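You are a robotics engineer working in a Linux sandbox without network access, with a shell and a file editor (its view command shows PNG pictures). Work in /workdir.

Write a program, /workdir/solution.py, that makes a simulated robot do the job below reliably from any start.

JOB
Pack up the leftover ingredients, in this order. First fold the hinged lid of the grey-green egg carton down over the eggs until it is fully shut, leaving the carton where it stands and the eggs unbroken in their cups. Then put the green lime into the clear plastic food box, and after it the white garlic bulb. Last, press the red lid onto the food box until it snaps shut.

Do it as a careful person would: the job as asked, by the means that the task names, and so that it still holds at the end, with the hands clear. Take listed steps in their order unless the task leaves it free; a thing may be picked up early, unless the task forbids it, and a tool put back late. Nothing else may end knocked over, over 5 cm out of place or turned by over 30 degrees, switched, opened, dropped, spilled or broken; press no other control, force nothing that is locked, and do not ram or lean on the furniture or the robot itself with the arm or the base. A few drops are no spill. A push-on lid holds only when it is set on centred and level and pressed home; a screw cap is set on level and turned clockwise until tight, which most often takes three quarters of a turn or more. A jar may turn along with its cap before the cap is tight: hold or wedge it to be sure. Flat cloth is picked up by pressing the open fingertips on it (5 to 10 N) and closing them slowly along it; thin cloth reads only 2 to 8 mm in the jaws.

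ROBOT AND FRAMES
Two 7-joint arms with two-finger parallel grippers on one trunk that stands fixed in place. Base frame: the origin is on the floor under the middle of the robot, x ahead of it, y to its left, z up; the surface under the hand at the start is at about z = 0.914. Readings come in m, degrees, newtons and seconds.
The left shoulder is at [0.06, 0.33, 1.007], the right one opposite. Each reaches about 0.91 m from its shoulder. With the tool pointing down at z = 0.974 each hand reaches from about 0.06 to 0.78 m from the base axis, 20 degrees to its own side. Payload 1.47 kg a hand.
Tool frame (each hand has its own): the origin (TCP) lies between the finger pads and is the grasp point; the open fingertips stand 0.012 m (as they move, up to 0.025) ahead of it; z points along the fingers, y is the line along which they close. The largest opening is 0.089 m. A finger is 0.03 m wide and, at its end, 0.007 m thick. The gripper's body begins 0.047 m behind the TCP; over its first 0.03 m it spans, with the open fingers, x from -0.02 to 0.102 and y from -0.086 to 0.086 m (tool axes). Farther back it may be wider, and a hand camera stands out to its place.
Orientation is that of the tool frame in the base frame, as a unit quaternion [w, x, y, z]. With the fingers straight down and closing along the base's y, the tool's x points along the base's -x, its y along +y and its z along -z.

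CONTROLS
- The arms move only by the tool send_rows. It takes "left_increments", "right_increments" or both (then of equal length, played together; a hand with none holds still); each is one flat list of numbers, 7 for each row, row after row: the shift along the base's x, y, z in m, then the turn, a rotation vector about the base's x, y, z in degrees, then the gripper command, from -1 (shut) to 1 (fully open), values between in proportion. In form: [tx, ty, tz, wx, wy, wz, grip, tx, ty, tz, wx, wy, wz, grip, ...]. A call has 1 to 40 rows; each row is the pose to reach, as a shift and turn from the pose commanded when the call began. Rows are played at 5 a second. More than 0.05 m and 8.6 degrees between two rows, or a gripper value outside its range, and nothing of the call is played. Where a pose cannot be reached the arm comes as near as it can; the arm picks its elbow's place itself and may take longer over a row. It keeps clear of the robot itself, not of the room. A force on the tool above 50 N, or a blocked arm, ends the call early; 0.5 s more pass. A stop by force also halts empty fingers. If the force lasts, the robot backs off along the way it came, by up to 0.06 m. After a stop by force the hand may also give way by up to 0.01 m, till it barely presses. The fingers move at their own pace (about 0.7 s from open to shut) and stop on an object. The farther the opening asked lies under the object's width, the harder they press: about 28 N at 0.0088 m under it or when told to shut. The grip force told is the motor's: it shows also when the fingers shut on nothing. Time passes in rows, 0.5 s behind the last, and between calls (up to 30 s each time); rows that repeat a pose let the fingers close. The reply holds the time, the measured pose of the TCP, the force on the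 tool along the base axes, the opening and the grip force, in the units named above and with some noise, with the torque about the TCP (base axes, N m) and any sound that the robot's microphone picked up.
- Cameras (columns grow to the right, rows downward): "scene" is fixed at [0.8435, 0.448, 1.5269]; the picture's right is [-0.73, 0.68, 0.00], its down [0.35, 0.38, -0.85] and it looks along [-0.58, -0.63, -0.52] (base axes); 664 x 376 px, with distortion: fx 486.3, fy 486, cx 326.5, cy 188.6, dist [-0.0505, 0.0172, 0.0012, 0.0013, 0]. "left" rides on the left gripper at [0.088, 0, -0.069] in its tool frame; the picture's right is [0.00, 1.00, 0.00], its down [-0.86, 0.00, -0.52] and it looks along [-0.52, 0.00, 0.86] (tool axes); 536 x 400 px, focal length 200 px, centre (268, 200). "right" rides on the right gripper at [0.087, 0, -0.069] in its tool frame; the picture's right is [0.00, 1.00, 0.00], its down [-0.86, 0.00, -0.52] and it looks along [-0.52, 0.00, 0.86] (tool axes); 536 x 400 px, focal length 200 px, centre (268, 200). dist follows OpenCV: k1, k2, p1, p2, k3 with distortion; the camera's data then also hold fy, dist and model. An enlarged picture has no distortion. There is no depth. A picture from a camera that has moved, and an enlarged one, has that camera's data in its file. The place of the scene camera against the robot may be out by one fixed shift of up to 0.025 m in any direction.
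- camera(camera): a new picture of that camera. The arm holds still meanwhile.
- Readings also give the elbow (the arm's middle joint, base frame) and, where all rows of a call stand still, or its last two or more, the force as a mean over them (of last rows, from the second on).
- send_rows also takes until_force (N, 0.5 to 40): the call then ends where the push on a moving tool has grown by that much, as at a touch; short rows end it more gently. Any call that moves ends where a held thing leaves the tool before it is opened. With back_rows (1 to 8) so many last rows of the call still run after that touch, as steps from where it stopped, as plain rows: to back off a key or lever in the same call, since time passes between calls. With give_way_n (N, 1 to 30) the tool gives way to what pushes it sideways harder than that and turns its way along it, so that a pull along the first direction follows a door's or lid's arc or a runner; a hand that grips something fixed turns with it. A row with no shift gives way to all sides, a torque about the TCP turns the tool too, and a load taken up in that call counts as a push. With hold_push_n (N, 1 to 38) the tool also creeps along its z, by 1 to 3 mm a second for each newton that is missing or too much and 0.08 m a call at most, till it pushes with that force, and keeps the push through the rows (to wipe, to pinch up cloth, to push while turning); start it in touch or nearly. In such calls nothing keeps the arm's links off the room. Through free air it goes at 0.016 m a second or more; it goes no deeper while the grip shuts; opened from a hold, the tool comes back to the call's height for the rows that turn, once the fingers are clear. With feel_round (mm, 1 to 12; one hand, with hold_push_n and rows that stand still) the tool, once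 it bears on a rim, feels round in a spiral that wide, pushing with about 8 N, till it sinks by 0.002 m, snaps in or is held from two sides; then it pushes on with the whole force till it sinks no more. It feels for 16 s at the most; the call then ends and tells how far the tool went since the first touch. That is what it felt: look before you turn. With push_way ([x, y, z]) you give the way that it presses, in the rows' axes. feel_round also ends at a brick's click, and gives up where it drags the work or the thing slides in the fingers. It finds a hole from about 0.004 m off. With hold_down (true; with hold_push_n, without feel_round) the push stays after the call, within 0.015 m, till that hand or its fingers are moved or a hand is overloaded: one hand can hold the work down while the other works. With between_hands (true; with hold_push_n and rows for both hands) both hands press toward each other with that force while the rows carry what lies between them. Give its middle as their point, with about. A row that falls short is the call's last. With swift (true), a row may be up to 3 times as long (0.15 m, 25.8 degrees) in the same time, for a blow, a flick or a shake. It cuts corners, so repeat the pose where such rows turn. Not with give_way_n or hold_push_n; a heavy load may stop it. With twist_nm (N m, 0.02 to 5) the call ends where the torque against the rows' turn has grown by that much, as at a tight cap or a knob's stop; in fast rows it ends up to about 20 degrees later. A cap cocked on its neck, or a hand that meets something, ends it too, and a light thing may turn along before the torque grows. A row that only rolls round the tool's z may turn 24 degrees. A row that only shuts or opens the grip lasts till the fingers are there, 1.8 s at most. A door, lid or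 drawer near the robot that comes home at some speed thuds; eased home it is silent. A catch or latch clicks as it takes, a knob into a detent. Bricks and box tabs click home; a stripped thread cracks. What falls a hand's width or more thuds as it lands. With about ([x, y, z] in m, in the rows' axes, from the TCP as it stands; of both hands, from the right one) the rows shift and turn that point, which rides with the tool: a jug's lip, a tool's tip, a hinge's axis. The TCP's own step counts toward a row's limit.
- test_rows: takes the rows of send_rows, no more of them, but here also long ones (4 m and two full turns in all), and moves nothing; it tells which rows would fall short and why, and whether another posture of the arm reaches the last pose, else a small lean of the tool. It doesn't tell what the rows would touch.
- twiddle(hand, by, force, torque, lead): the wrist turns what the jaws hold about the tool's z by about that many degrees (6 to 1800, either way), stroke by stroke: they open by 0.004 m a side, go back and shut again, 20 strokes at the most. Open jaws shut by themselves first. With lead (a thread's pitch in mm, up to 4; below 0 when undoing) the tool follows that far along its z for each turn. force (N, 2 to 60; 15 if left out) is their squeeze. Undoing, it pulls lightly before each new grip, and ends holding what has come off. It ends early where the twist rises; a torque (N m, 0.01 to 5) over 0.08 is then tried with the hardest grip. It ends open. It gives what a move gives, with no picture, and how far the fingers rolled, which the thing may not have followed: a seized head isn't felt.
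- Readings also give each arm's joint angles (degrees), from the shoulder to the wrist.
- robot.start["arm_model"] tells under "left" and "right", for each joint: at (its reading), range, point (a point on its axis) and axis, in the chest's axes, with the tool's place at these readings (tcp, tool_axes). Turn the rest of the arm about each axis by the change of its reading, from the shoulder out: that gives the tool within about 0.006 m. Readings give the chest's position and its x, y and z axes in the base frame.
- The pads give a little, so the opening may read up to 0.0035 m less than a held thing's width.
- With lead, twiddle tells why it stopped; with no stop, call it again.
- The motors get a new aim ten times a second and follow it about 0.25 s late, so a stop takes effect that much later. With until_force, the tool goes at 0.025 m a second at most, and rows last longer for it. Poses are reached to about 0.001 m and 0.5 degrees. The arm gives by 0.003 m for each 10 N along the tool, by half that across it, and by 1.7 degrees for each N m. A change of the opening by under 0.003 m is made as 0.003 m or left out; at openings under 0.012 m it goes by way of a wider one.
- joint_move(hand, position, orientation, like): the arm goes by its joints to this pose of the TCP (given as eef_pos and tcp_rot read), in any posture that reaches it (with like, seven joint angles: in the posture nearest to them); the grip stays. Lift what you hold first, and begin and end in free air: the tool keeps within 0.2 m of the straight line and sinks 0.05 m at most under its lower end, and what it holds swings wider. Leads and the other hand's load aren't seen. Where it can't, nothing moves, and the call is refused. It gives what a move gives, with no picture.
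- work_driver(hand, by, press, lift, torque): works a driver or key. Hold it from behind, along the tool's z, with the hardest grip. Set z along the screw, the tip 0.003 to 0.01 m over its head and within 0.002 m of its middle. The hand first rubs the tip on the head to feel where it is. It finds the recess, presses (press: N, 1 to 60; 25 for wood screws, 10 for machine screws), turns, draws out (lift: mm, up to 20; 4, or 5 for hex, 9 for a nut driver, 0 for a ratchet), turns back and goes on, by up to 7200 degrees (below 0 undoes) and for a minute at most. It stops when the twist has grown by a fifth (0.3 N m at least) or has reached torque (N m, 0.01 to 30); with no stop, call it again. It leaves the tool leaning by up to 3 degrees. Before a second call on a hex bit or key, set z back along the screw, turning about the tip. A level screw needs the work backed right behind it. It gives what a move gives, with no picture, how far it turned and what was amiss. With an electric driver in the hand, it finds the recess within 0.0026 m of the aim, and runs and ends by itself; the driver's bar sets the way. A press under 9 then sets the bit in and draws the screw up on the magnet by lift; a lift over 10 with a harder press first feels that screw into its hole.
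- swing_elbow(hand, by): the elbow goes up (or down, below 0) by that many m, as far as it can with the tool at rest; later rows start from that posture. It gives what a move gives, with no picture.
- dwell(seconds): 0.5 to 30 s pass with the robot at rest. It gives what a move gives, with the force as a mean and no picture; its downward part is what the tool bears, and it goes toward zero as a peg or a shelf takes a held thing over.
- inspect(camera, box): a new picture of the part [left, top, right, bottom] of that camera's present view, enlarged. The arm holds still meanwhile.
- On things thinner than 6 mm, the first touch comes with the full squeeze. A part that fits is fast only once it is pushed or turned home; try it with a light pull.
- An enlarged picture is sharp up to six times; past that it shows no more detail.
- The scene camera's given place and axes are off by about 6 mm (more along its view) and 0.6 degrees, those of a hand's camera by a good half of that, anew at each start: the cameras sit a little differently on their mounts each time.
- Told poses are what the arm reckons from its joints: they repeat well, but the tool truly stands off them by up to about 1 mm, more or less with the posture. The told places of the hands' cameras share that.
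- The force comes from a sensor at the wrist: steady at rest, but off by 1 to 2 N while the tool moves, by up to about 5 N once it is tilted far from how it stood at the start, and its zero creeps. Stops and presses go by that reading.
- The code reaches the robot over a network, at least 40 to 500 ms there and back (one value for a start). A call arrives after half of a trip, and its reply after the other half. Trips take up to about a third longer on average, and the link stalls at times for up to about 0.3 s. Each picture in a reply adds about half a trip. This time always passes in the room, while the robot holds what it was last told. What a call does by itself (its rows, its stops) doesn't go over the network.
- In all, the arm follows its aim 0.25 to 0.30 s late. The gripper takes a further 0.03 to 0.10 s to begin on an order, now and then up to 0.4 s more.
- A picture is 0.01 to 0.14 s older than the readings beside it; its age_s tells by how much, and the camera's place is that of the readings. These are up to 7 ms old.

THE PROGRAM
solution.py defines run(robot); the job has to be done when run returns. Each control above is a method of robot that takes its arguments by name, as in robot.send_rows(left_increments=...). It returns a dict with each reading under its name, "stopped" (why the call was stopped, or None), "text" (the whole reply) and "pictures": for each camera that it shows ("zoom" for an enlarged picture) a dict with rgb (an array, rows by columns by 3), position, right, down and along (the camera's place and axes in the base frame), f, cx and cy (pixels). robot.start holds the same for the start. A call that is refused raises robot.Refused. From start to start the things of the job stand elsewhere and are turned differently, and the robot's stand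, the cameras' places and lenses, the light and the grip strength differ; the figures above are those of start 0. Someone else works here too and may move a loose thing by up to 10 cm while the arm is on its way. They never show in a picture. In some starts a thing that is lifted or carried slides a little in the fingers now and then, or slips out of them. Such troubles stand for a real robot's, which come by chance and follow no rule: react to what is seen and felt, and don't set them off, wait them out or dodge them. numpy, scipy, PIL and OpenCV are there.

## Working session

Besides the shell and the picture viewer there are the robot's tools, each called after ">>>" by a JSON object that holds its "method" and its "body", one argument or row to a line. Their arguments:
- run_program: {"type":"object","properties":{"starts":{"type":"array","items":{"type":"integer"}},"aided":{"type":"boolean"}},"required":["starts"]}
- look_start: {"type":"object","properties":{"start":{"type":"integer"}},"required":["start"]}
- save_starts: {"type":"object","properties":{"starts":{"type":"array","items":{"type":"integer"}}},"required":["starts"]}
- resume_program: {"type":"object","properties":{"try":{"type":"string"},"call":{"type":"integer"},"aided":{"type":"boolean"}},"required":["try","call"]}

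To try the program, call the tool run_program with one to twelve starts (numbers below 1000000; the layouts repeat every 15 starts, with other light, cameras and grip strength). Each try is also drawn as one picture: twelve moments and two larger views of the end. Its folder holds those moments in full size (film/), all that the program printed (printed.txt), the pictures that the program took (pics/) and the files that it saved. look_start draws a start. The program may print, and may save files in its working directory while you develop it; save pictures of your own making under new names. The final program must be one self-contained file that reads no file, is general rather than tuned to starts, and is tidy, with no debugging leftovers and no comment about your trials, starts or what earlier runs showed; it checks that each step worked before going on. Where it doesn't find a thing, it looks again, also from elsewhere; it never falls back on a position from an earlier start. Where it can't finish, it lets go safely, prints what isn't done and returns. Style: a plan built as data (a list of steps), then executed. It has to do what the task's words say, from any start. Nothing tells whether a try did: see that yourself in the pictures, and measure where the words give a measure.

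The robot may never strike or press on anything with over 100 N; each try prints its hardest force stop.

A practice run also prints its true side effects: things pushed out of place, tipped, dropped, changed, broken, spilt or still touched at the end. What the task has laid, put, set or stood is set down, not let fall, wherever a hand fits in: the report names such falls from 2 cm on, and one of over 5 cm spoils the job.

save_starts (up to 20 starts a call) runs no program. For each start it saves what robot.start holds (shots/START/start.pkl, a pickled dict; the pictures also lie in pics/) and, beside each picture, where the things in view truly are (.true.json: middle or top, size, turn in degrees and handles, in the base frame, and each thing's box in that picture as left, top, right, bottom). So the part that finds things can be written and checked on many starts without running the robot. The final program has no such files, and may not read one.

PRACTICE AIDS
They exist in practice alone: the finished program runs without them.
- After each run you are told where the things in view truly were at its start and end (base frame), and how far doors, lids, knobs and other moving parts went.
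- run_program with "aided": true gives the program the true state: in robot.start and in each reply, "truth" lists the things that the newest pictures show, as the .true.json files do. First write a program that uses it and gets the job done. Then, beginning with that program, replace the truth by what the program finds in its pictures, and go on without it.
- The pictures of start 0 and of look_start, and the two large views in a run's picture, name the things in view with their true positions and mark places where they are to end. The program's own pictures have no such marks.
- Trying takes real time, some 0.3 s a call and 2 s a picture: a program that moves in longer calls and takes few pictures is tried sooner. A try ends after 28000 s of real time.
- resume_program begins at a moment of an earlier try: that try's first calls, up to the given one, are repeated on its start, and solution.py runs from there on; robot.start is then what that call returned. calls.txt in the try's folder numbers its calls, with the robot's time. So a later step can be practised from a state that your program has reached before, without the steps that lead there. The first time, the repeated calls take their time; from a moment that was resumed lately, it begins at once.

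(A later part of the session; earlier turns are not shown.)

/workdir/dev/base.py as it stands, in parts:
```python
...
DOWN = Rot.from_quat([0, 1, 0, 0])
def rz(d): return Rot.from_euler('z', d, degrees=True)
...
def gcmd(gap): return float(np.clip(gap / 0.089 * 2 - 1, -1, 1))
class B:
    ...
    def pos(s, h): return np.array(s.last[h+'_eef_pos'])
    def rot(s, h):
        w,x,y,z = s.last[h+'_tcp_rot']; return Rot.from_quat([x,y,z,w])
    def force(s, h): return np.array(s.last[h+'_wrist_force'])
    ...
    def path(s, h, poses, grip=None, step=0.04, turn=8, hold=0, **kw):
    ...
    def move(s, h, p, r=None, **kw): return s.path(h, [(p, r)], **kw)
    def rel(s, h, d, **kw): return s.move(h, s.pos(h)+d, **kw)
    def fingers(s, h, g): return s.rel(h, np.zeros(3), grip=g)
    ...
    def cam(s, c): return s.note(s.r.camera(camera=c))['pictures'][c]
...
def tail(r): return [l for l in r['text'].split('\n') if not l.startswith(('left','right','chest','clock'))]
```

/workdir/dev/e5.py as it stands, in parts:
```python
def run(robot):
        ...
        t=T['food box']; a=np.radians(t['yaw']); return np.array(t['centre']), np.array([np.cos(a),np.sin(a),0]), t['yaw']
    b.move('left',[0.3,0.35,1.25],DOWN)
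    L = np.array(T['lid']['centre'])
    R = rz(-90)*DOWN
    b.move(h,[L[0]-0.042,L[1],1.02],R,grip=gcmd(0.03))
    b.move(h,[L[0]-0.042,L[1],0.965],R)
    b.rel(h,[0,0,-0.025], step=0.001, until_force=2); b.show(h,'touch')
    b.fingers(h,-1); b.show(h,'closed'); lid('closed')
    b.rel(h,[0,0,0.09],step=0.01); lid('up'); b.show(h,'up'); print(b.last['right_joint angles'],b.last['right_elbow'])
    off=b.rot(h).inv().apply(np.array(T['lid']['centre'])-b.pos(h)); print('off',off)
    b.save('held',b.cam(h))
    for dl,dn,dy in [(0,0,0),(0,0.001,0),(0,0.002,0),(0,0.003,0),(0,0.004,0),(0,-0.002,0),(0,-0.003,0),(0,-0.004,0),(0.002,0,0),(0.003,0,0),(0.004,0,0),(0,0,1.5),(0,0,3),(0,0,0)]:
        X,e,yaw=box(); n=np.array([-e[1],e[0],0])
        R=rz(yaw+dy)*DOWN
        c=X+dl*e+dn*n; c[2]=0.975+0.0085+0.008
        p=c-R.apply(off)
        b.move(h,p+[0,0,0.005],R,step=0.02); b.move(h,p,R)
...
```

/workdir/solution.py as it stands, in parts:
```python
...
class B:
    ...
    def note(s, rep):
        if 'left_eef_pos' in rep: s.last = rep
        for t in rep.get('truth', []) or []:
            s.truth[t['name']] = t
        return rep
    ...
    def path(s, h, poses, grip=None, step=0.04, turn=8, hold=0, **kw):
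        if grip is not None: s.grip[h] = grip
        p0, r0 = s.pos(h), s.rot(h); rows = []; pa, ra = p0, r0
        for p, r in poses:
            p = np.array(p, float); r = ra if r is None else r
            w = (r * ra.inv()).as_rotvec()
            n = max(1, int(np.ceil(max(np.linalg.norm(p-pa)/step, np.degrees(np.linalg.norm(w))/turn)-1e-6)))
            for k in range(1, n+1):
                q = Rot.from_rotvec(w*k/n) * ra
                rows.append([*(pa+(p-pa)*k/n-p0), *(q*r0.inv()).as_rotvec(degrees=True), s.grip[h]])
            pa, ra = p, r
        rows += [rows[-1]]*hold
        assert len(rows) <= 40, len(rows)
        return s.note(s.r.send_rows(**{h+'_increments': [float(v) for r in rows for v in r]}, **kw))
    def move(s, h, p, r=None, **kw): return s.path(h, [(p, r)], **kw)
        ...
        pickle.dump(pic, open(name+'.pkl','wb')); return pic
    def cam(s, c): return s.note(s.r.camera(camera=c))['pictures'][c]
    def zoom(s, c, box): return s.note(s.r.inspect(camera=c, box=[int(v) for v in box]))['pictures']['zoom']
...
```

>>> {"method": "resume_program", "body": {
  "try": "runs/008_start0",
  "call": 6,
  "aided": true
}}

```text
start 0: the program ran to its end; ended at 112 s after 58 calls; force stops 0; side effects: food box/cap is still touched; picture: runs/009_start0/film.png
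truly, at the start (base frame, m): egg box lid middle [0.493, 0.13, 1.007], turned to 75.0 degrees (shut 0.0, open 150.0); lime middle [0.513, -0.328, 0.937], turned 107.0 degrees; food box middle [0.541, -0.059, 0.944], turned -68.0 degrees; garlic bulb middle [0.594, -0.337, 0.94], turned 65.0 degrees; egg middle [0.405, 0.13, 0.947], turned 180.0 degrees; egg middle [0.405, 0.18, 0.947], turned 180.0 degrees; egg middle [0.455, 0.13, 0.947], turned 180.0 degrees; egg box middle [0.43, 0.13, 0.931], turned -90.0 degrees; egg middle [0.455, 0.18, 0.947], turned 180.0 degrees; lid middle [0.32, -0.09, 0.922], turned -90.0 degrees
truly, at the end (base frame, m): egg box lid middle [0.493, 0.13, 1.007], turned to 75.0 degrees (shut 0.0, open 150.0); lime middle [0.513, -0.328, 0.937], turned 107.0 degrees; food box middle [0.54, -0.059, 0.944], turned -68.0 degrees; garlic bulb middle [0.594, -0.337, 0.94], turned 65.0 degrees; lid middle [0.543, -0.059, 0.987], turned -68.0 degrees; egg middle [0.455, 0.13, 0.947], turned 180.0 degrees; egg box middle [0.43, 0.13, 0.931], turned -90.0 degrees; egg middle [0.405, 0.13, 0.947], turned 180.0 degrees; egg middle [0.455, 0.18, 0.947], turned 180.0 degrees; egg middle [0.405, 0.18, 0.947], turned 180.0 degrees; burner cap middle [0.82, -0.248, 0.929], turned -90.0 degrees; oval serving platter middle [0.882, 0.064, 0.996], turned -97.0 degrees; big wooden board middle [0.908, 0.049, 0.96], turned -90.0 degrees
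truly, parts that move: egg box lid turns from 0 (shut) to 150 (open) degrees: 75 at the start, 75 to 75 on the way, 75 at the end
cmd 0.0 -3.0 at -1.0 -3.2 -> -0.8 -3.2 dz -3.8 LID [0.538, -0.059, 0.983] -68.0 1 BOX [0.541, -0.059, 0.944] -68.0
cmd 0.0 -2.0 at 0.2 -2.6 -> -0.1 -2.3 dz -4.9 LID [0.539, -0.059, 0.982] -68.0 2 BOX [0.541, -0.059, 0.944] -68.0
cmd 0.0 -1.0 at 0.4 -0.6 -> 0.3 -0.8 dz -11.7 LID [0.541, -0.059, 0.975] -68.0 1 BOX [0.541, -0.059, 0.945] -68.0
cmd 0.0 0.0 at -0.3 0.2 -> -0.5 0.0 dz -3.0 LID [0.541, -0.059, 0.984] -68.0 1 BOX [0.541, -0.059, 0.944] -68.0
cmd 0.0 1.0 at 0.4 1.3 -> -0.1 1.5 dz -3.2 LID [0.543, -0.058, 0.984] -68.0 1 BOX [0.541, -0.059, 0.944] -68.0
cmd 0.0 2.0 at -0.2 1.7 -> -0.2 2.3 dz -3.0 LID [0.543, -0.058, 0.984] -68.0 1 BOX [0.541, -0.059, 0.944] -68.0
cmd -1.0 -3.0 at -0.2 -3.3 -> -0.5 -3.0 dz -4.7 LID [0.539, -0.059, 0.983] -68.0 2 BOX [0.541, -0.059, 0.944] -68.0
cmd -1.0 -2.0 at -1.0 -1.9 -> -0.9 -1.5 dz -7.0 LID [0.54, -0.059, 0.981] -68.0 3 BOX [0.541, -0.059, 0.944] -68.0
cmd -1.0 -1.0 at -0.9 -0.6 -> -1.2 -0.8 dz -2.8 LID [0.541, -0.058, 0.985] -68.0 3 BOX [0.541, -0.059, 0.944] -68.0
cmd -1.0 0.0 at -1.2 -0.6 -> -1.4 -0.3 dz -3.1 LID [0.541, -0.057, 0.985] -68.0 2 BOX [0.541, -0.059, 0.944] -68.0
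cmd -1.0 1.0 at -0.6 1.3 -> -0.8 1.1 dz -2.8 LID [0.542, -0.058, 0.985] -68.0 2 BOX [0.541, -0.059, 0.944] -68.0
cmd -1.0 2.0 at -0.7 1.8 -> -1.0 2.4 dz -3.0 LID [0.543, -0.057, 0.985] -68.0 2 BOX [0.541, -0.059, 0.944] -68.0
cmd 1.0 -3.0 at 1.1 -3.5 -> 0.8 -3.0 dz -3.8 LID [0.539, -0.06, 0.984] -68.0 2 BOX [0.54, -0.059, 0.945] -68.0
cmd 1.0 -2.0 at 1.1 -0.5 -> 1.6 -1.6 dz -2.9 LID [0.541, -0.061, 0.985] -68.0 2 BOX [0.54, -0.059, 0.944] -68.0
cmd 1.0 -1.0 at 1.2 -0.7 -> 1.1 -0.6 dz -2.9 LID [0.541, -0.06, 0.984] -68.0 2 BOX [0.541, -0.059, 0.944] -68.0
cmd 1.0 0.0 at 0.8 0.2 -> 1.0 0.3 dz -2.6 LID [0.542, -0.06, 0.985] -68.0 2 BOX [0.541, -0.059, 0.944] -68.0
cmd 1.0 1.0 at 1.8 1.3 -> 1.5 1.7 dz -3.1 LID [0.543, -0.059, 0.984] -68.0 1 BOX [0.541, -0.059, 0.944] -68.0
cmd 1.0 2.0 at 1.0 1.3 -> 1.0 1.6 dz -2.7 LID [0.543, -0.059, 0.984] -68.0 1 BOX [0.54, -0.059, 0.944] -68.0
```

```bash
cd /workdir; cat > dev/lidlib.py <<'E'
class LidTest(B):
    h='right'
    def frame(s,name):
        t=s.truth[name]; a=np.radians(t['yaw']); e=np.array([np.cos(a),np.sin(a),0])
        return np.array(t['centre']), e, np.array([-e[1],e[0],0]), t['yaw']
    def state(s):
        X,e,n,yaw=s.frame('food box'); t=s.truth['lid']; d=np.array(t['centre'])-X
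        return 'de %.1f dn %.1f z %.3f dyaw %.0f tilt %s | box %s %s t%s'%(d@e*1e3,d@n*1e3,t['centre'][2],(t['yaw']-yaw+90)%180-90,t['tilt'],X[:2],yaw,s.truth['food box']['tilt'])
    def regrasp(s):
        h=s.h; L,e,n,yaw=s.frame('lid'); R=rz(yaw)*DOWN
        p=L-R.apply([0,0.042,0]); p[2]=L[2]+0.045
        s.move(h,p+[0,0,0.01],R,grip=gcmd(0.03)); s.move(h,p,R); s.rel(h,[0,0,-0.025],step=0.001,until_force=2)
        s.fingers(h,-1); s.rel(h,[0,0,0.025],step=0.005)
    def regrasp_table(s):
        h=s.h; R=rz(-90)*DOWN
        s.move(h,[0.33,-0.12,1.04],R); s.move(h,[0.33,-0.12,0.96],R); s.rel(h,[0,0,-0.015],step=0.001,until_force=4)
        s.fingers(h,gcmd(0.03)); s.rel(h,[0,0,0.02]); s.regrasp(); s.rel(h,[0,0,0.07],step=0.02)
    def off(s):
        o=s.rot(s.h).inv().apply(np.array(s.truth['lid']['centre'])-s.pos(s.h)); return np.array([o[0],0.0423,o[2]])
E
cat > dev/e7.py <<'E'
def run(robot):
    b = LidTest(robot); T = b.truth; h='right'; b.grip[h]=-1
    b.cam('scene')
    for dl,dn in [(0,0.002),(0,-0.002),(0.002,0),(0.002,0.002),(-0.002,-0.002),(0.001,0.001)]:
        X,e,n,yaw=b.frame('food box'); R=rz(yaw)*DOWN
        c=X+dl*e+dn*n; c[2]=0.975+0.0085+0.003
        p=c-R.apply(b.off())
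        b.move(h,p+[0,0,0.01],R,step=0.02); b.move(h,p,R); b.move(h,p,R)
        b.rel(h,[0,0,-0.012],step=0.001,until_force=2); print((dl,dn),'touch',b.state())
        b.fingers(h,gcmd(0.03)); b.rel(h,[0,0,0.015]); print('   released',b.state())
        if T['lid']['centre'][2]>0.976:
            b.move(h,[X[0],X[1],1.025],R,grip=-1)
            r=b.rel(h,[0,0,-0.035],step=0.001,until_force=12); print('   pressed',b.state(),[t[:20] for t in tail(r)])
            if 'snap' in r['text']: return
            b.rel(h,[0,0,0.02])
        b.regrasp(); b.regrasp_table()
E
cat dev/base.py dev/lidlib.py dev/e7.py > solution.py
```

```text
(no output)
```

>>> {"method": "resume_program", "body": {
  "try": "runs/008_start0",
  "call": 6,
  "aided": true
}}

```text
start 0: the program ran to its end; ended at 326 s after 148 calls; force stops 0; side effects: none; picture: runs/010_start0/film.png
truly, at the start (base frame, m): egg box lid middle [0.493, 0.13, 1.007], turned to 75.0 degrees (shut 0.0, open 150.0); lime middle [0.513, -0.328, 0.937], turned 107.0 degrees; food box middle [0.541, -0.059, 0.944], turned -68.0 degrees; garlic bulb middle [0.594, -0.337, 0.94], turned 65.0 degrees; egg middle [0.405, 0.13, 0.947], turned 180.0 degrees; egg middle [0.405, 0.18, 0.947], turned 180.0 degrees; egg middle [0.455, 0.13, 0.947], turned 180.0 degrees; egg box middle [0.43, 0.13, 0.931], turned -90.0 degrees; egg middle [0.455, 0.18, 0.947], turned 180.0 degrees; lid middle [0.32, -0.09, 0.922], turned -90.0 degrees
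truly, at the end (base frame, m): egg box lid middle [0.493, 0.13, 1.007], turned to 75.0 degrees (shut 0.0, open 150.0); lime middle [0.513, -0.328, 0.937], turned 107.0 degrees; food box middle [0.542, -0.058, 0.944], turned -67.0 degrees; garlic bulb middle [0.594, -0.337, 0.94], turned 65.0 degrees; lid middle [0.529, -0.056, 0.981], turned -73.0 degrees; egg middle [0.455, 0.13, 0.947], turned 180.0 degrees; egg middle [0.405, 0.13, 0.947], turned 180.0 degrees; egg box middle [0.43, 0.13, 0.931], turned -90.0 degrees; egg middle [0.455, 0.18, 0.947], turned 180.0 degrees; egg middle [0.405, 0.18, 0.947], turned 180.0 degrees; burner cap middle [0.82, -0.248, 0.929], turned -90.0 degrees; oval serving platter middle [0.882, 0.064, 0.996], turned -97.0 degrees
truly, parts that move: egg box lid turns from 0 (shut) to 150 (open) degrees: 75 at the start, 75 to 75 on the way, 75 at the end
(0, 0.002) touch de 0.2 dn 3.2 z 0.983 dyaw 0 tilt 0 | box [ 0.541 -0.059] -68.0 t0
   released de -0.3 dn 9.8 z 0.979 dyaw 0 tilt 10 | box [ 0.541 -0.059] -68.0 t0
   pressed de -0.3 dn 9.8 z 0.979 dyaw 0 tilt 10 | box [ 0.541 -0.059] -68.0 t0 ['stopped in row 25 (r']
(0, -0.002) touch de -0.4 dn -0.9 z 0.983 dyaw -1 tilt 1 | box [ 0.541 -0.059] -67.0 t0
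   released de 0.0 dn 0.0 z 0.975 dyaw 0 tilt 0 | box [ 0.541 -0.059] -67.0 t0
(0.002, 0) touch de 1.3 dn 0.5 z 0.983 dyaw 0 tilt 0 | box [ 0.542 -0.058] -67.0 t0
   released de 0.9 dn -0.4 z 0.979 dyaw 0 tilt 4 | box [ 0.542 -0.058] -67.0 t0
   pressed de 1.3 dn 0.5 z 0.979 dyaw 0 tilt 4 | box [ 0.542 -0.058] -67.0 t0 ['stopped in row 27 (r']
(0.002, 0.002) touch de 3.4 dn 2.9 z 0.983 dyaw 0 tilt 0 | box [ 0.542 -0.058] -67.0 t0
   released de 3.7 dn 6.1 z 0.982 dyaw -1 tilt 11 | box [ 0.542 -0.058] -67.0 t0
   pressed de 3.7 dn 6.1 z 0.983 dyaw -1 tilt 0 | box [ 0.542 -0.058] -67.0 t0 ['stopped in row 24 (r']
(-0.002, -0.002) touch de -2.6 dn -1.1 z 0.983 dyaw 0 tilt 0 | box [ 0.542 -0.058] -67.0 t0
   released de -3.0 dn -2.0 z 0.983 dyaw 0 tilt 9 | box [ 0.542 -0.058] -67.0 t0
   pressed de -3.5 dn -0.7 z 0.983 dyaw 0 tilt 0 | box [ 0.542 -0.058] -67.0 t0 ['stopped in row 23 (r']
(0.001, 0.001) touch de -6.3 dn -7.1 z 0.980 dyaw -2 tilt 8 | box [ 0.542 -0.058] -67.0 t0
   released de -6.3 dn -7.1 z 0.980 dyaw -2 tilt 8 | box [ 0.542 -0.058] -67.0 t0
   pressed de -5.9 dn -6.2 z 0.980 dyaw -2 tilt 8 | box [ 0.542 -0.058] -67.0 t0 ['stopped in row 24 (r']
```

```bash
cd /workdir; cat > dev/e8.py <<'E'
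def run(robot):
    b = LidTest(robot); T = b.truth; h='right'; b.grip[h]=-1
    b.cam('scene')
    O=np.array([0,-0.0034,0.0381]); sg=1
    for TH,de,dn,dy in [(20,0,0,0),(20,0.002,0,0),(20,-0.002,0,0),(20,0.003,0.002,0),(20,-0.003,-0.002,0),(20,0,0,2),(20,0.002,0,-2),(12,0.002,0,0),(12,-0.002,0,0),(20,0.004,0,0),(20,-0.004,0,0)]:
        X,e,n,yaw=b.frame('food box'); X=X+de*e+dn*n; X[2]=0.975
        def pose(th,sn,dz):
            R=Rot.from_rotvec(e*np.radians(th))*rz(yaw+dy)*DOWN
            return X+(-0.045+sn)*n+[0,0,dz]-R.apply(O), R
        b.move(h,*pose(TH,-0.007,0.008),step=0.02); b.move(h,*pose(TH,-0.007,0.008))
        r=b.move(h,*pose(TH,-0.007,-0.005),step=0.002,until_force=3); print((TH,de,dn,dy),'down',r['stopped'] and 'STOP')
        r=b.move(h,*pose(TH,0.003,-0.005),step=0.001); print('   pushed',b.force(h),b.state())
        r=b.path(h,[pose(t,0.004-t/TH*0.001,-0.004-t/TH*0.001) for t in np.linspace(TH,0,13)[1:]]); print('   level ',b.force(h),b.state())
        r=b.rel(h,[0,0,-0.01],step=0.001,until_force=3); print('   touch dz %.1f'%((b.pos(h)-pose(0,0,0)[0])[2]*1e3),b.state())
        b.rel(h,[0,0,0.025],step=0.004)
E
cat dev/base.py dev/lidlib.py dev/e8.py > solution.py
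```

```text
(no output)
```

>>> {"method": "resume_program", "body": {
  "try": "runs/008_start0",
  "call": 6,
  "aided": true
}}

```text
start 0: the program ran to its end; ended at 203 s after 78 calls; force stops 0; side effects: food box was pushed out of place; food box/cap is still touched; picture: runs/011_start0/film.png
truly, at the start (base frame, m): egg box lid middle [0.493, 0.13, 1.007], turned to 75.0 degrees (shut 0.0, open 150.0); lime middle [0.513, -0.328, 0.937], turned 107.0 degrees; food box middle [0.541, -0.059, 0.944], turned -68.0 degrees; garlic bulb middle [0.594, -0.337, 0.94], turned 65.0 degrees; egg middle [0.405, 0.13, 0.947], turned 180.0 degrees; egg middle [0.405, 0.18, 0.947], turned 180.0 degrees; egg middle [0.455, 0.13, 0.947], turned 180.0 degrees; egg box middle [0.43, 0.13, 0.931], turned -90.0 degrees; egg middle [0.455, 0.18, 0.947], turned 180.0 degrees; lid middle [0.32, -0.09, 0.922], turned -90.0 degrees
truly, at the end (base frame, m): egg box lid middle [0.493, 0.13, 1.007], turned to 75.0 degrees (shut 0.0, open 150.0); lime middle [0.513, -0.328, 0.937], turned 107.0 degrees; food box middle [0.591, -0.039, 0.944], turned -69.0 degrees; garlic bulb middle [0.594, -0.337, 0.94], turned 65.0 degrees; lid middle [0.594, -0.037, 1.002], turned -68.0 degrees; egg middle [0.455, 0.13, 0.947], turned 180.0 degrees; egg box middle [0.43, 0.13, 0.931], turned -90.0 degrees; egg middle [0.405, 0.13, 0.947], turned 180.0 degrees; egg middle [0.455, 0.18, 0.947], turned 180.0 degrees; egg middle [0.405, 0.18, 0.947], turned 180.0 degrees; burner cap middle [0.82, -0.248, 0.929], turned -90.0 degrees; oval serving platter middle [0.882, 0.064, 0.996], turned -97.0 degrees; big wooden board middle [0.908, 0.049, 0.96],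 turned -90.0 degrees; centre grate middle [0.958, 0.05, 0.927], turned -90.0 degrees
truly, parts that move: egg box lid turns from 0 (shut) to 150 (open) degrees: 75 at the start, 75 to 75 on the way, 75 at the end
dn 1.3 z 0.975 dyaw 0 tilt 0 | box [ 0.555 -0.054] -68.0 t0
(20, 0.003, 0.002, 0) down None
   pushed [-0.4  0.4  0. ] de -0.0 dn -5.4 z 0.994 dyaw 0 tilt 20 | box [ 0.562 -0.055] -68.0 t0
   level  [-0.1  0.  -0.1] de 0.0 dn 0.0 z 0.979 dyaw 1 tilt 1 | box [ 0.562 -0.054] -68.0 t0
   touch dz -8.6 de 0.0 dn 0.0 z 0.975 dyaw 1 tilt 1 | box [ 0.562 -0.054] -68.0 t1
(20, -0.003, -0.002, 0) down None
   pushed [-0.6  0.1  0. ] de -1.8 dn -6.8 z 0.995 dyaw -1 tilt 21 | box [ 0.564 -0.052] -67.0 t0
   level  [-0.3  0.   2.3] de 0.0 dn 0.0 z 0.982 dyaw -1 tilt 2 | box [ 0.565 -0.05 ] -67.0 t1
   touch dz -8.3 de -0.4 dn -0.9 z 0.976 dyaw 0 tilt 2 | box [ 0.565 -0.05 ] -68.0 t1
(20, 0, 0, 2) down None
   pushed [-0.7 -0.3  0.1] de -0.1 dn -5.4 z 0.995 dyaw 0 tilt 22 | box [ 0.567 -0.048] -67.0 t0
   level  [-0.6 -0.1 -0.4] de -0.4 dn -0.9 z 0.980 dyaw 0 tilt 2 | box [ 0.569 -0.046] -66.0 t0
   touch dz -7.9 de 0.0 dn 0.0 z 0.977 dyaw 0 tilt 2 | box [ 0.569 -0.046] -66.0 t0
(20, 0.002, 0, -2) down None
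   pushed [-1.   0.   0.1] de 0.9 dn -5.8 z 0.995 dyaw 0 tilt 22 | box [ 0.574 -0.047] -68.0 t0
   level  [-0.2 -0.1  0.1] de 0.4 dn 0.9 z 0.980 dyaw 0 tilt 2 | box [ 0.575 -0.047] -68.0 t0
   touch dz -8.2 de 0.0 dn 0.0 z 0.976 dyaw 0 tilt 2 | box [ 0.575 -0.047] -68.0 t0
(12, 0.002, 0, 0) down None
   pushed [-0.9  0.1  0. ] de -0.7 dn -1.9 z 0.988 dyaw 0 tilt 13 | box [ 0.579 -0.048] -68.0 t0
   level  [-0.5  0.  -0.2] de -1.3 dn -0.6 z 0.981 dyaw 0 tilt 2 | box [ 0.581 -0.047] -68.0 t0
   touch dz -8.2 de 0.0 dn 0.0 z 0.976 dyaw 0 tilt 2 | box [ 0.58  -0.047] -68.0 t1
(12, -0.002, 0, 0) down None
   pushed [-0.4  0.2 -0.1] de -0.2 dn -3.2 z 0.989 dyaw 0 tilt 13 | box [ 0.583 -0.043] -68.0 t0
   level  [-0.3  0.1 -0.4] de 0.0 dn 0.0 z 0.981 dyaw 0 tilt 1 | box [ 0.584 -0.042] -68.0 t0
   touch dz -8.4 de 0.0 dn 0.0 z 0.976 dyaw 0 tilt 1 | box [ 0.584 -0.042] -68.0 t1
(20, 0.004, 0, 0) down None
   pushed [-0.7  0.1  0.2] de -0.3 dn -6.3 z 0.994 dyaw 1 tilt 22 | box [ 0.589 -0.044] -69.0 t0
   level  [-1.4 -0.1  0.2] de 0.0 dn 0.0 z 0.981 dyaw 0 tilt 1 | box [ 0.59  -0.043] -68.0 t0
   touch dz -8.4 de 0.0 dn 0.0 z 0.976 dyaw 0 tilt 1 | box [ 0.59  -0.043] -68.0 t0
(20, -0.004, 0, 0) down None
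   pushed [-4.7 -0.9  2. ] de 0.4 dn -4.5 z 0.995 dyaw 0 tilt 21 | box [ 0.59  -0.039] -68.0 t1
   level  [-3.8 -0.2  2.8] de 0.7 dn 1.9 z 0.977 dyaw 0 tilt 3 | box [ 0.591 -0.038] -68.0 t3
   touch dz -4.6 de -0.2 dn 2.2 z 0.976 dyaw 0 tilt 3 | box [ 0.591 -0.038] -68.0 t3
```

```bash
cd /workdir; d=$(ls -d runs/* | tail -1); echo $d; cut -c1-130 $d/printed.txt | head -22
```

```text
runs/011_start0
(20, 0, 0, 0) down None
   pushed [-0.3  0.   0. ] de -0.0 dn -5.4 z 0.994 dyaw 0 tilt 20 | box [ 0.544 -0.057] -68.0 t0
   level  [-0.1  0.3 -0.1] de 0.0 dn 0.0 z 0.980 dyaw 0 tilt 0 | box [ 0.546 -0.057] -68.0 t0
   touch dz -8.2 de 0.0 dn 0.0 z 0.975 dyaw 0 tilt 0 | box [ 0.546 -0.057] -68.0 t0
(20, 0.002, 0, 0) down None
   pushed [-0.3  0.1  0.1] de -0.0 dn -5.4 z 0.993 dyaw 0 tilt 20 | box [ 0.55  -0.057] -68.0 t0
   level  [ 0.1  0.1 -0.2] de 0.0 dn 0.0 z 0.980 dyaw 0 tilt 0 | box [ 0.551 -0.057] -68.0 t0
   touch dz -8.4 de 0.0 dn 0.0 z 0.975 dyaw 0 tilt 0 | box [ 0.551 -0.057] -68.0 t0
(20, -0.002, 0, 0) down None
   pushed [-0.5  0.  -0.2] de 0.4 dn -4.5 z 0.993 dyaw 0 tilt 20 | box [ 0.553 -0.054] -68.0 t0
   level  [-0.1  0.  -0.4] de 0.0 dn 0.0 z 0.979 dyaw 0 tilt 0 | box [ 0.555 -0.054] -68.0 t0
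   touch dz -8.6 de -0.6 dn 1.3 z 0.975 dyaw 0 tilt 0 | box [ 0.555 -0.054] -68.0 t0
(20, 0.003, 0.002, 0) down None
   pushed [-0.4  0.4  0. ] de -0.0 dn -5.4 z 0.994 dyaw 0 tilt 20 | box [ 0.562 -0.055] -68.0 t0
   level  [-0.1  0.  -0.1] de 0.0 dn 0.0 z 0.979 dyaw 1 tilt 1 | box [ 0.562 -0.054] -68.0 t0
   touch dz -8.6 de 0.0 dn 0.0 z 0.975 dyaw 1 tilt 1 | box [ 0.562 -0.054] -68.0 t1
(20, -0.003, -0.002, 0) down None
   pushed [-0.6  0.1  0. ] de -1.8 dn -6.8 z 0.995 dyaw -1 tilt 21 | box [ 0.564 -0.052] -67.0 t0
   level  [-0.3  0.   2.3] de 0.0 dn 0.0 z 0.982 dyaw -1 tilt 2 | box [ 0.565 -0.05 ] -67.0 t1
   touch dz -8.3 de -0.4 dn -0.9 z 0.976 dyaw 0 tilt 2 | box [ 0.565 -0.05 ] -68.0 t1
(20, 0, 0, 2) down None
   pushed [-0.7 -0.3  0.1] de -0.1 dn -5.4 z 0.995 dyaw 0 tilt 22 | box [ 0.567 -0.048] -67.0 t0
```

```bash
cd /workdir
cat > dev/p_motion.py <<'E'
"""Shut the egg carton, pack the lime and the garlic into the food box and snap its lid on.

The left hand folds the carton shut; the right hand does the rest. Things are found by fitting
their outlines to pictures of the hand cameras, and every contact is made by feel.
"""
from dataclasses import dataclass

import cv2
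import numpy as np
from scipy.ndimage import map_coordinates
from scipy.optimize import least_squares
from scipy.spatial.transform import Rotation

UP = np.array([0.0, 0.0, 1.0])
COUNTER_Z = 0.914


class Setback(Exception):
    """An attempt went wrong in a way that a fresh look and another attempt may put right."""


# ---------------------------------------------------------------- geometry

def wrap(angle, period=360.0):
    return (angle + period / 2) % period - period / 2


def heading(yaw):
    return np.array([np.cos(np.radians(yaw)), np.sin(np.radians(yaw)), 0.0])


def bearing(vector):
    return np.degrees(np.arctan2(vector[1], vector[0]))


def turn(axis, degrees):
    return Rotation.from_rotvec(np.asarray(axis) * degrees, degrees=True)


def at_height(point, z):
    return np.array([point[0], point[1], z])


def pointing_down(yaw):
    """Fingers down; the camera looks toward heading(yaw), the jaws close across that."""
    return turn(UP, yaw) * Rotation.from_quat([0, 1, 0, 0])


def yaw_and_lean(rot):
    """Split a tool orientation so that rot = lean * pointing_down(yaw); lean is a rotation vector."""
    axis = np.cross(-UP, rot.apply(UP))
    sine = np.linalg.norm(axis)
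    lean = axis * np.arctan2(sine, -rot.apply(UP)[2]) / max(sine, 1e-9)
    return bearing((Rotation.from_rotvec(-lean) * rot).apply([-1, 0, 0])), lean


@dataclass
class Pose:
    pos: np.ndarray
    rot: Rotation

    @staticmethod
    def putting(tool_point, place, rot):
        """The pose with this orientation that brings a point of the tool frame to a place."""
        return Pose(np.asarray(place) - rot.apply(tool_point), rot)

    def raised(self, height):
        return Pose(self.pos + height * UP, self.rot)

    def to_tool(self, point):
        return self.rot.inv().apply(np.asarray(point) - self.pos)

    def to_base(self, tool_point):
        return self.pos + self.rot.apply(tool_point)


# ---------------------------------------------------------------- arms

FULL_GAP = 0.089
CAMERA_IN_TOOL = np.array([0.087, 0.0, -0.069])
WRIST_BEHIND_TCP, WRIST_OFFSET, WRIST_REACH = 0.247, 0.076, 0.625


def fingertip(gap):
    """The point between the fingertips in the tool frame; they swing forward as they close."""
    return np.array([0.0, 0.0, np.sqrt(0.055 ** 2 - (gap / 2 - 0.009) ** 2) - 0.030])


class Arm:
    def __init__(self, robot, name):
        self.robot, self.name = robot, name
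        self.side = 1 if name == "left" else -1
        self.shoulder = np.array(robot.start["chest position"]) + robot.start["arm_model"][name]["point"][0]
        self.reply = robot.start
        self.opening = FULL_GAP
        self.heard = ""

    @property
    def pose(self):
        w, x, y, z = self.reply[f"{self.name}_tcp_rot"]
        return Pose(np.array(self.reply[f"{self.name}_eef_pos"]), Rotation.from_quat([x, y, z, w]))

    @property
    def gap(self):
        return self.reply[f"{self.name}_finger_gap"]

    def to_wrist(self, pose):
        return pose.to_base([0, 0, -WRIST_BEHIND_TCP]) - self.shoulder

    def twist(self, pose):
        """How far the last joint stands from the middle of its range at a pose, with the elbow up."""
        return wrap(yaw_and_lean(pose.rot)[0] - bearing(self.to_wrist(pose)) - 180)

    def stretch(self, pose):
        """Distance from the shoulder to the wrist joint at a pose."""
        x, y, z = pose.rot.inv().apply(self.to_wrist(pose))
        return np.hypot(np.hypot(x, y) - WRIST_OFFSET, z)

    def within_reach(self, tool_point, place, rot, headroom=0.0):
        """Like Pose.putting, but leaning back about the place as far as the arm's length demands."""
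        across = heading(bearing(np.asarray(place) - self.shoulder) - 90)
        for lean in range(0, 50):
            pose = Pose.putting(tool_point, place, turn(across, lean) * rot)
            if self.stretch(pose.raised(headroom)) <= WRIST_REACH:
                return pose
        raise Setback("the place is out of reach")

    def easiest(self, poses):
        return min(poses, key=lambda pose: abs(self.twist(pose)))

    def _between(self, start, twist, goal, pace):
        """Poses from start to goal, turning the way round that keeps the last joint in its range."""
        (yaw, lean), (goal_yaw, goal_lean) = yaw_and_lean(start.rot), yaw_and_lean(goal.rot)
        rough = self.twist(goal) - twist + wrap(bearing(self.to_wrist(goal)) - bearing(self.to_wrist(start)))
        sweep = rough + wrap(goal_yaw - yaw - rough)
        angle = np.hypot(sweep, np.degrees(np.linalg.norm(goal_lean - lean)))
        count = max(1, int(np.ceil(max(np.linalg.norm(goal.pos - start.pos) / pace, angle / 7.5))))
        return [Pose(start.pos + s * (goal.pos - start.pos),
                     Rotation.from_rotvec(lean + s * (goal_lean - lean)) * pointing_down(yaw + s * sweep))
                for s in np.arange(1, count + 1) / count]

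    def move(self, *goals, pace=0.04, opening=None, until_force=None):
        """Go through the goals at `pace` metres a row. Returns why the arm stopped early, or None."""
        if opening is not None:
            self.opening = opening
        grip = float(np.clip(2 * self.opening / FULL_GAP - 1, -1, 1))
        last, twist, poses = self.pose, self.side * self.reply[f"{self.name}_joint angles"][6], []
        for goal in goals:
            poses += self._between(last, twist, goal, pace)
            last, twist = goal, self.twist(goal)
        options = {} if until_force is None else {"until_force": until_force}
        for part in np.array_split(np.arange(len(poses)), -(-len(poses) // 40)):
            here = self.pose
            rows = [[*(poses[i].pos - here.pos), *(poses[i].rot * here.rot.inv()).as_rotvec(degrees=True), grip]
                    for i in part]
            self.reply = self.robot.send_rows(**{f"{self.name}_increments": np.ravel(rows).tolist()}, **options)
            self.heard += "".join(line for line in self.reply["text"].splitlines() if line.startswith("heard"))
            if self.reply["stopped"]:
                return self.reply["stopped"]
        return None

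    def go(self, *goals, **options):
        """A move that must not meet anything and must arrive."""
        stopped = self.move(*goals, **options)
        if stopped or np.linalg.norm(self.pose.pos - goals[-1].pos) > 0.006:
            raise Setback(f"the {self.name} hand did not get through: {stopped or 'it fell short'}")

    def feel_down(self, depth, force, pace=0.001):
        """Sink by up to `depth`; tell whether the tool met something."""
        return self.move(self.pose.raised(-depth), pace=pace, until_force=force) is not None

    def set_jaws(self, opening):
        self.move(self.pose, opening=opening)

    def travel(self, goal, clear_z, pace=0.04, **options):
        """Rise to `clear_z` at least, cross over, and come down on the goal from above."""
        here = self.pose
        ways = [here.raised(clear_z - here.pos[2])] if here.pos[2] < clear_z - 0.002 else []
        if goal.pos[2] < clear_z - 0.002:
            ways.append(goal.raised(clear_z - goal.pos[2]))
        self.go(*ways, goal, pace=pace, **options)

    def viewpoint(self, target, height, yaw):
        """A pose whose camera sees the target from that height, well clear of the fingers."""
        in_tool = CAMERA_IN_TOOL + height * np.array([-0.3, 0.0, 1.0])
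        return self.within_reach(in_tool, target, pointing_down(yaw))

    def outward(self, target):
        """The yaw at which the last joint is in the middle of its range over the target."""
        return bearing(np.asarray(target) - self.shoulder) + 180
E
cat > dev/a1.py <<'E'

# ---- aided prototype
import pickle
class Proto:
    def __init__(s, robot):
        s.robot=robot; s.L=Arm(robot,'left'); s.R=Arm(robot,'right'); s.T={}; s.shots=[]; s.note(robot.start)
        for nm in ('send_rows','camera','inspect'):
            def wrapf(f,nm=nm):
                def g(**k):
                    r=f(**k); s.note(r)
                    if nm=='send_rows':
                        h='left' if 'left_increments' in k else 'right'
                        ex=[l[:150] for l in r['text'].split('\n') if not l.startswith(('left','right','chest','clock')) and 'changed by as much' not in l]
                        j=r[h+'_joint angles']
                        if ex or abs(j[2])>40 or abs(j[6])>140 or r[h+'_elbow'][2]<1.1: print('      ',r['clock'],h,r[h+'_eef_pos'],j,r[h+'_elbow'][2],ex)
                    return r
                return g
            setattr(robot,nm,wrapf(getattr(robot,nm)))
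    def note(s,r):
        eggs=[t['centre'] for t in r.get('truth',[]) if t['name']=='egg']
        if eggs: s.eggs=eggs
        for t in r.get('truth',[]): s.T[t['name']]=t
    def c(s,n): return np.array(s.T[n]['centre'])
    def shot(s,arm,tag,zoom=None):
        r=s.robot.camera(camera=arm.name) if zoom is None else s.robot.inspect(camera=arm.name,box=zoom)
        p=dict(list(r['pictures'].values())[0]); p['rgb']=cv2.imencode('.png',p['rgb'])[1]
        s.shots.append(dict(tag=tag,pic=p,truth=dict(s.T),pos=arm.pose.pos,quat=arm.pose.rot.as_quat(),gap=arm.gap))
    def rel(s,n):
        b=s.T['food box']; d=s.c(n)-s.c('food box'); t=s.T[n]
        return '%s e %.0f n %.0f z %.3f dyaw %.0f tilt %s | box %s %s'%(n,1e3*d@heading(b['yaw']),1e3*d@heading(b['yaw']+90),s.c(n)[2],wrap(t['yaw']-b['yaw'],180),t['tilt'],b['centre'][:2],b['yaw'])
    def carton(s):
        A=s.L; piv=np.array(s.T['egg box lid']['pivot']); c=at_height(piv-[0.053,0,0],0.97)
        A.travel(A.viewpoint(c,0.30,A.outward(c)-110),1.15); s.shot(A,'carton')
        A.travel(A.viewpoint(c,0.25,A.outward(c)-20),1.15); s.shot(A,'carton')
        def P(a,u,n):
            a=np.radians(a); return A.within_reach(fingertip(0),piv+u*np.array([-np.cos(a),0,np.sin(a)])+n*np.array([np.sin(a),0,np.cos(a)]),pointing_down(180))
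        p=P(85,0.085,0.056); top=A.within_reach(fingertip(0),at_height(p.to_base(fingertip(0)),1.10),pointing_down(180))
        A.go(top,opening=0); A.go(p,pace=0.01,until_force=4)
        print(' eggs',s.eggs)
        r=A.move(*[P(a,0.085,0.05) for a in range(75,9,-3)],until_force=8); print(' arc',r,s.T['egg box lid']['now'],A.heard)
        A.go(P(8,0.085,0.04)); t=A.feel_down(0.025,4); print(' press',t,A.pose.to_base(fingertip(0)),s.T['egg box lid']['now'],A.heard)
        A.travel(A.viewpoint(c,0.25,A.outward(c)-20),1.1,opening=FULL_GAP); s.shot(A,'shut'); print(' eggs',s.eggs)
        A.go(Pose(np.array([0.3,0.42,1.2]),pointing_down(200)))
    def survey(s):
        A=s.R
        for t,dy in [([0.46,-0.12,0.914],125),([0.50,-0.33,0.914],90)]:
            t=np.array(t); A.travel(A.viewpoint(t,0.42,A.outward(t)+dy),1.15); s.shot(A,'survey')
        t=s.c('lid')
        for h,dy in [(0.26,90),(0.17,0),(0.2,-90)]:
            A.travel(A.viewpoint(t,h,A.outward(t)+dy),1.02); s.shot(A,'lid')
    def boxlook(s,tag):
        A=s.R; b=s.T['food box']; X=at_height(b['centre'],0.975)
        A.travel(A.easiest([A.viewpoint(X,0.19,b['yaw']+k) for k in (90,-90)]),1.05,pace=0.03); s.shot(A,tag)
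    def fruit(s,name,tipz,out):
        A=s.R; c=s.c(name); yaw=s.T[name]['yaw'] if name=='lime' else A.outward(c)+(90 if name=='x' else 0)
        if name!='lime':
            obs=[s.c('food box'),s.c('lid')]; o=min(obs,key=lambda o:np.linalg.norm(o-c)); yaw=bearing(o-c) if np.linalg.norm(o-c)<0.16 else 0
        A.travel(A.easiest([A.viewpoint(c,0.20,yaw+k) for k in (0,180)]),1.05,opening=0.072); s.shot(A,name)
        for k in range(3):
            c=s.c(name)
            if name=='lime': yaw=s.T[name]['yaw']
            tp=fingertip(0.05)-[0,0,c[2]-tipz]
            g=A.easiest([A.within_reach(tp,c,pointing_down(yaw+k),0.09) for k in (0,180)])
            A.travel(g.raised(0.055),1.03); s.shot(A,name+' near')
            if np.linalg.norm(s.c(name)-c)<0.003: break
            print(' MOVED',c,s.c(name))
        r=A.move(g,pace=0.006,until_force=3); A.set_jaws(0); print(' grasp',name,r,A.gap,'lean',np.degrees(np.linalg.norm(yaw_and_lean(g.rot)[1])).round(),A.pose.to_tool(s.c(name)).round(4))
        A.go(g.raised(0.09),pace=0.015)
        s.boxlook('box with '+name)
        held=A.pose.to_tool(s.c(name)); print(' held',held.round(4),A.gap)
        b=s.T['food box']; X=s.c('food box'); e=heading(b['yaw'])
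        if name=='lime': e=e if e@(X-A.shoulder)<0 else -e
        else: e=e if e@(s.c('lime')-X)<0 else -e
        spot=at_height(X+e*out,c[2]+0.004); tilt=turn(np.cross(e,UP),10)
        g=A.easiest([A.within_reach(held,spot,tilt*pointing_down(bearing(e)+k),0.08) for k in (90,-90)])
        A.travel(g.raised(0.075),0,pace=0.03)
        r=A.move(g.raised(0.008),pace=0.005,until_force=3); t=A.feel_down(0.016,2); print(' set',r,t,'dz %.4f'%(A.pose.pos[2]-g.pos[2]),s.rel(name))
        A.set_jaws(A.gap+0.008); print(' open',s.rel(name))
        A.go(g.raised(0.075),pace=0.008); print(' up',s.rel(name), s.rel('lime'))
    def lid(s):
        A=s.R; s.boxlook('box full')
        b=s.T['food box']; X=at_height(b['centre'],0.975); n=heading(b['yaw']+90); n=n if n@(X-A.shoulder)>0 else -n
        sg=min((1,-1),key=lambda sg:abs(A.twist(Pose(X,pointing_down(bearing(n)-90*sg)))))
        c=s.c('lid'); yaw=s.T['lid']['yaw']
        A.travel(A.easiest([A.viewpoint(c,0.18,yaw+k) for k in (0,180)]),1.05,opening=0.03); s.shot(A,'lid before')
        c=s.c('lid'); yaw=s.T['lid']['yaw']
        g=A.easiest([Pose.putting([0,sg*0.042,0.0296],c,pointing_down(yaw+k)) for k in (0,180)])
        A.travel(g.raised(0.01),1.02); s.shot(A,'lid near'); t=A.feel_down(0.013,2); A.set_jaws(0); print(' lid grasp',t,A.pose.pos-g.pos,A.gap)
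        A.go(g.raised(0.09),pace=0.012); s.shot(A,'lid held')
        R0=pointing_down(bearing(n)-90*sg)
        A.travel(A.within_reach(np.array([-0.01,-0.07*sg,0.13]),X,R0),1.04,pace=0.03); s.shot(A,'box with lid')
        o=A.pose.to_tool(s.c('lid')); print(' held',o.round(4),A.gap,s.T['lid']['tilt'])
        b=s.T['food box']; X=at_height(b['centre'],0.975); n2=heading(b['yaw']+90); n=n2 if n2@n>0 else -n2; R0=pointing_down(bearing(n)-90*sg)
        O=np.array([o[0],-0.0034*sg,0.0381])
        P=lambda th,sn,dz: Pose.putting(O,X+(sn-0.045)*n+dz*UP,turn(np.cross(n,UP),th)*R0)
        print(' stretch',A.stretch(P(0,0.004,0)).round(3),A.stretch(P(20,0,0.03)).round(3))
        A.go(P(20,-0.007,0.035),P(20,-0.007,0.008),pace=0.02)
        r=A.move(P(20,-0.007,-0.005),pace=0.002,until_force=3)
        A.move(P(20,0.003,-0.005),pace=0.001); A.move(*[P(t,0.004-t/20*0.001,-0.004-t/20*0.001) for t in np.linspace(20,0,13)[1:]])
        t=A.feel_down(0.01,3); print(' seat',r,t,'dz %.4f'%(A.pose.pos[2]-P(0,0,0).pos[2]),s.rel('lid'))
        A.set_jaws(0.024); A.go(A.pose.raised(0.03),pace=0.008); print(' released',s.rel('lid'))
        X=s.c('lid'); A.travel(A.easiest([A.viewpoint(X,0.19,b['yaw']+k) for k in (90,-90)]),1.03); s.shot(A,'lid on')
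        g=A.easiest([A.within_reach(fingertip(0),at_height(X,0.979),pointing_down(b['yaw']+k),0.02) for k in (90,-90)])
        A.go(g.raised(0.015),opening=0); A.heard=''
        for f in (3,8,14,20,26,32,40):
            A.feel_down(0.022 if f==3 else 0.003+f*0.0004,f); print(' press',f,'%.4f'%(A.pose.pos[2]-g.pos[2]),A.heard)
            if 'snap' in A.heard: break
        A.go(g.raised(0.02)); A.go(A.easiest([A.viewpoint(X,0.19,b['yaw']+k) for k in (90,-90)])); s.shot(A,'lid on'); print(' end',s.rel('lid'),s.rel('lime'),s.rel('garlic bulb'))
def run(robot):
    s=Proto(robot)
    try:
        s.carton(); s.survey(); s.fruit('lime',0.929,0.035); s.fruit('garlic bulb',0.927,0.031); s.lid()
    finally:
        pickle.dump(s.shots,open('shots.pkl','wb'))
E
cat dev/p_motion.py dev/a1.py > solution.py
```

```text
(no output)
```

>>> {"method": "run_program", "body": {
  "starts": [0],
  "aided": true
}}

```text
start 0: the program crashed; ended at 173 s after 77 calls; force stops 0; side effects: none; picture: runs/012_start0/film.png
truly, at the start (base frame, m): egg box lid middle [0.493, 0.13, 1.007], turned to 75.0 degrees (shut 0.0, open 150.0); lime middle [0.513, -0.328, 0.937], turned 107.0 degrees; food box middle [0.541, -0.059, 0.944], turned -68.0 degrees; garlic bulb middle [0.594, -0.337, 0.94], turned 65.0 degrees; egg middle [0.405, 0.13, 0.947], turned 180.0 degrees; egg middle [0.405, 0.18, 0.947], turned 180.0 degrees; egg middle [0.455, 0.13, 0.947], turned 180.0 degrees; egg box middle [0.43, 0.13, 0.931], turned -90.0 degrees; egg middle [0.455, 0.18, 0.947], turned 180.0 degrees; lid middle [0.32, -0.09, 0.922], turned -90.0 degrees
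truly, at the end (base frame, m): egg box lid middle [0.43, 0.13, 0.973], turned to -0.0 degrees (shut 0.0, open 150.0); food box middle [0.545, -0.055, 0.944], turned -68.0 degrees; garlic bulb middle [0.533, -0.024, 0.944], turned 91.0 degrees; lid middle [0.545, -0.055, 0.973], turned -68.0 degrees; egg box middle [0.43, 0.13, 0.931], turned -90.0 degrees; burner cap middle [0.82, -0.248, 0.929], turned -90.0 degrees; oval serving platter middle [0.882, 0.064, 0.996], turned -97.0 degrees; big wooden board middle [0.908, 0.049, 0.96], turned -90.0 degrees; centre grate middle [0.958, 0.05, 0.927], turned -90.0 degrees
truly, parts that move: egg box lid turns from 0 (shut) to 150 (open) degrees: 75 at the start, -0 to 75 on the way, -0 at the end
  19.1 left [0.4099, 0.1291, 1.0389] [24.8, -14.7, 4.5, 120.4, 1.1, 74.2, 28.6] 1.3039 ['heard: click']
 arc None -0.0 heard: click
 press True [0.40534852 0.13020015 0.98414141] -0.0 heard: click
 eggs [[0.405, 0.13, 0.948], [0.455, 0.13, 0.948], [0.405, 0.181, 0.948], [0.455, 0.181, 0.948]]
 grasp lime None 0.0441 lean 0.0 [0.0006 0.0002 0.015 ]
 held [0.0009 0.0005 0.0146] 0.0441
 set None True dz 0.0016 lime e 34 n 0 z 0.942 dyaw -89 tilt 9 | box [0.541, -0.059] -68.0
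 open lime e 36 n -1 z 0.942 dyaw -89 tilt 6 | box [0.541, -0.06] -68.0
 up lime e 38 n 1 z 0.941 dyaw -89 tilt 0 | box [0.541, -0.06] -68.0 lime e 38 n 1 z 0.941 dyaw -89 tilt 0 | box [0.541, -0.06] -68.0
 grasp garlic bulb None 0.055 lean 0.0 [ 0.0007 -0.0018  0.0096]
 held [ 0.0006 -0.001   0.0089] 0.055
 set None True dz 0.0033 garlic bulb e -30 n -1 z 0.946 dyaw -25 tilt 10 | box [0.541, -0.06] -68.0
 open garlic bulb e -34 n 1 z 0.944 dyaw -21 tilt 0 | box [0.54, -0.058] -68.0
 up garlic bulb e -33 n 0 z 0.944 dyaw -21 tilt 0 | box [0.54, -0.057] -68.0 lime e 43 n 1 z 0.941 dyaw -88 tilt 0 | box [0.54, -0.057] -68.0
 lid grasp True [0.0007 0.0001 0.0008] 0.0121
 held [0.0005 0.0431 0.0292] 0.0121 4
 stretch 0.507 0.419
 seat None True dz -0.0086 lid e 0 n 0 z 0.975 dyaw 0 tilt 0 | box [0.545, -0.056] -68.0
 released lid e 0 n 0 z 0.975 dyaw 0 tilt 0 | box [0.545, -0.056] -68.0
 press 3 0.0003 
 press 8 0.0003 
 press 14 -0.0002 
       171.5 right [0.5456, -0.0563, 1.0018] [22.4, 15.6, 8.2, 91.8, -2.4, 72.1, 8.8] 1.2748 ['heard: snap']
 press 20 -0.0015 heard: snap
Traceback (most recent call last):
  File "solution.py", line 302, in run
    s.carton(); s.survey(); s.fruit('lime',0.929,0.035); s.fruit('garlic bulb',0.927,0.031); s.lid()
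                                                                                             ~~~~~^^
  File "solution.py", line 298, in lid
    A.go(g.raised(0.02)); A.go(A.easiest([A.viewpoint(X,0.19,b['yaw']+k) for k in (90,-90)])); s.shot(A,'lid on'); print(' end',s.rel('lid'),s.rel('lime'),s.rel('garlic bulb'))
    ~~~~^^^^^^^^^^^^^^^^
  File "solution.py", line 166, in go
    raise Setback(f"the {self.name} hand did not get through: {stopped or 'it fell short'}")
<run_path>.Setback: the right hand did not get through: it fell short
```

```bash
cd /workdir; d=$(ls -d runs/* | tail -1); echo $d; cut -c1-200 $d/printed.txt | head -8
```

```text
runs/012_start0
 eggs [[0.455, 0.13, 0.947], [0.455, 0.18, 0.947], [0.405, 0.13, 0.947], [0.405, 0.18, 0.947]]
       19.1 left [0.4099, 0.1291, 1.0389] [24.8, -14.7, 4.5, 120.4, 1.1, 74.2, 28.6] 1.3039 ['heard: click']
 arc None -0.0 heard: click
 press True [0.40534852 0.13020015 0.98414141] -0.0 heard: click
 eggs [[0.405, 0.13, 0.948], [0.455, 0.13, 0.948], [0.405, 0.181, 0.948], [0.455, 0.181, 0.948]]
 grasp lime None 0.0441 lean 0.0 [0.0006 0.0002 0.015 ]
 held [0.0009 0.0005 0.0146] 0.0441
 set None True dz 0.0016 lime e 34 n 0 z 0.942 dyaw -89 tilt 9 | box [0.541, -0.059] -68.0
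```

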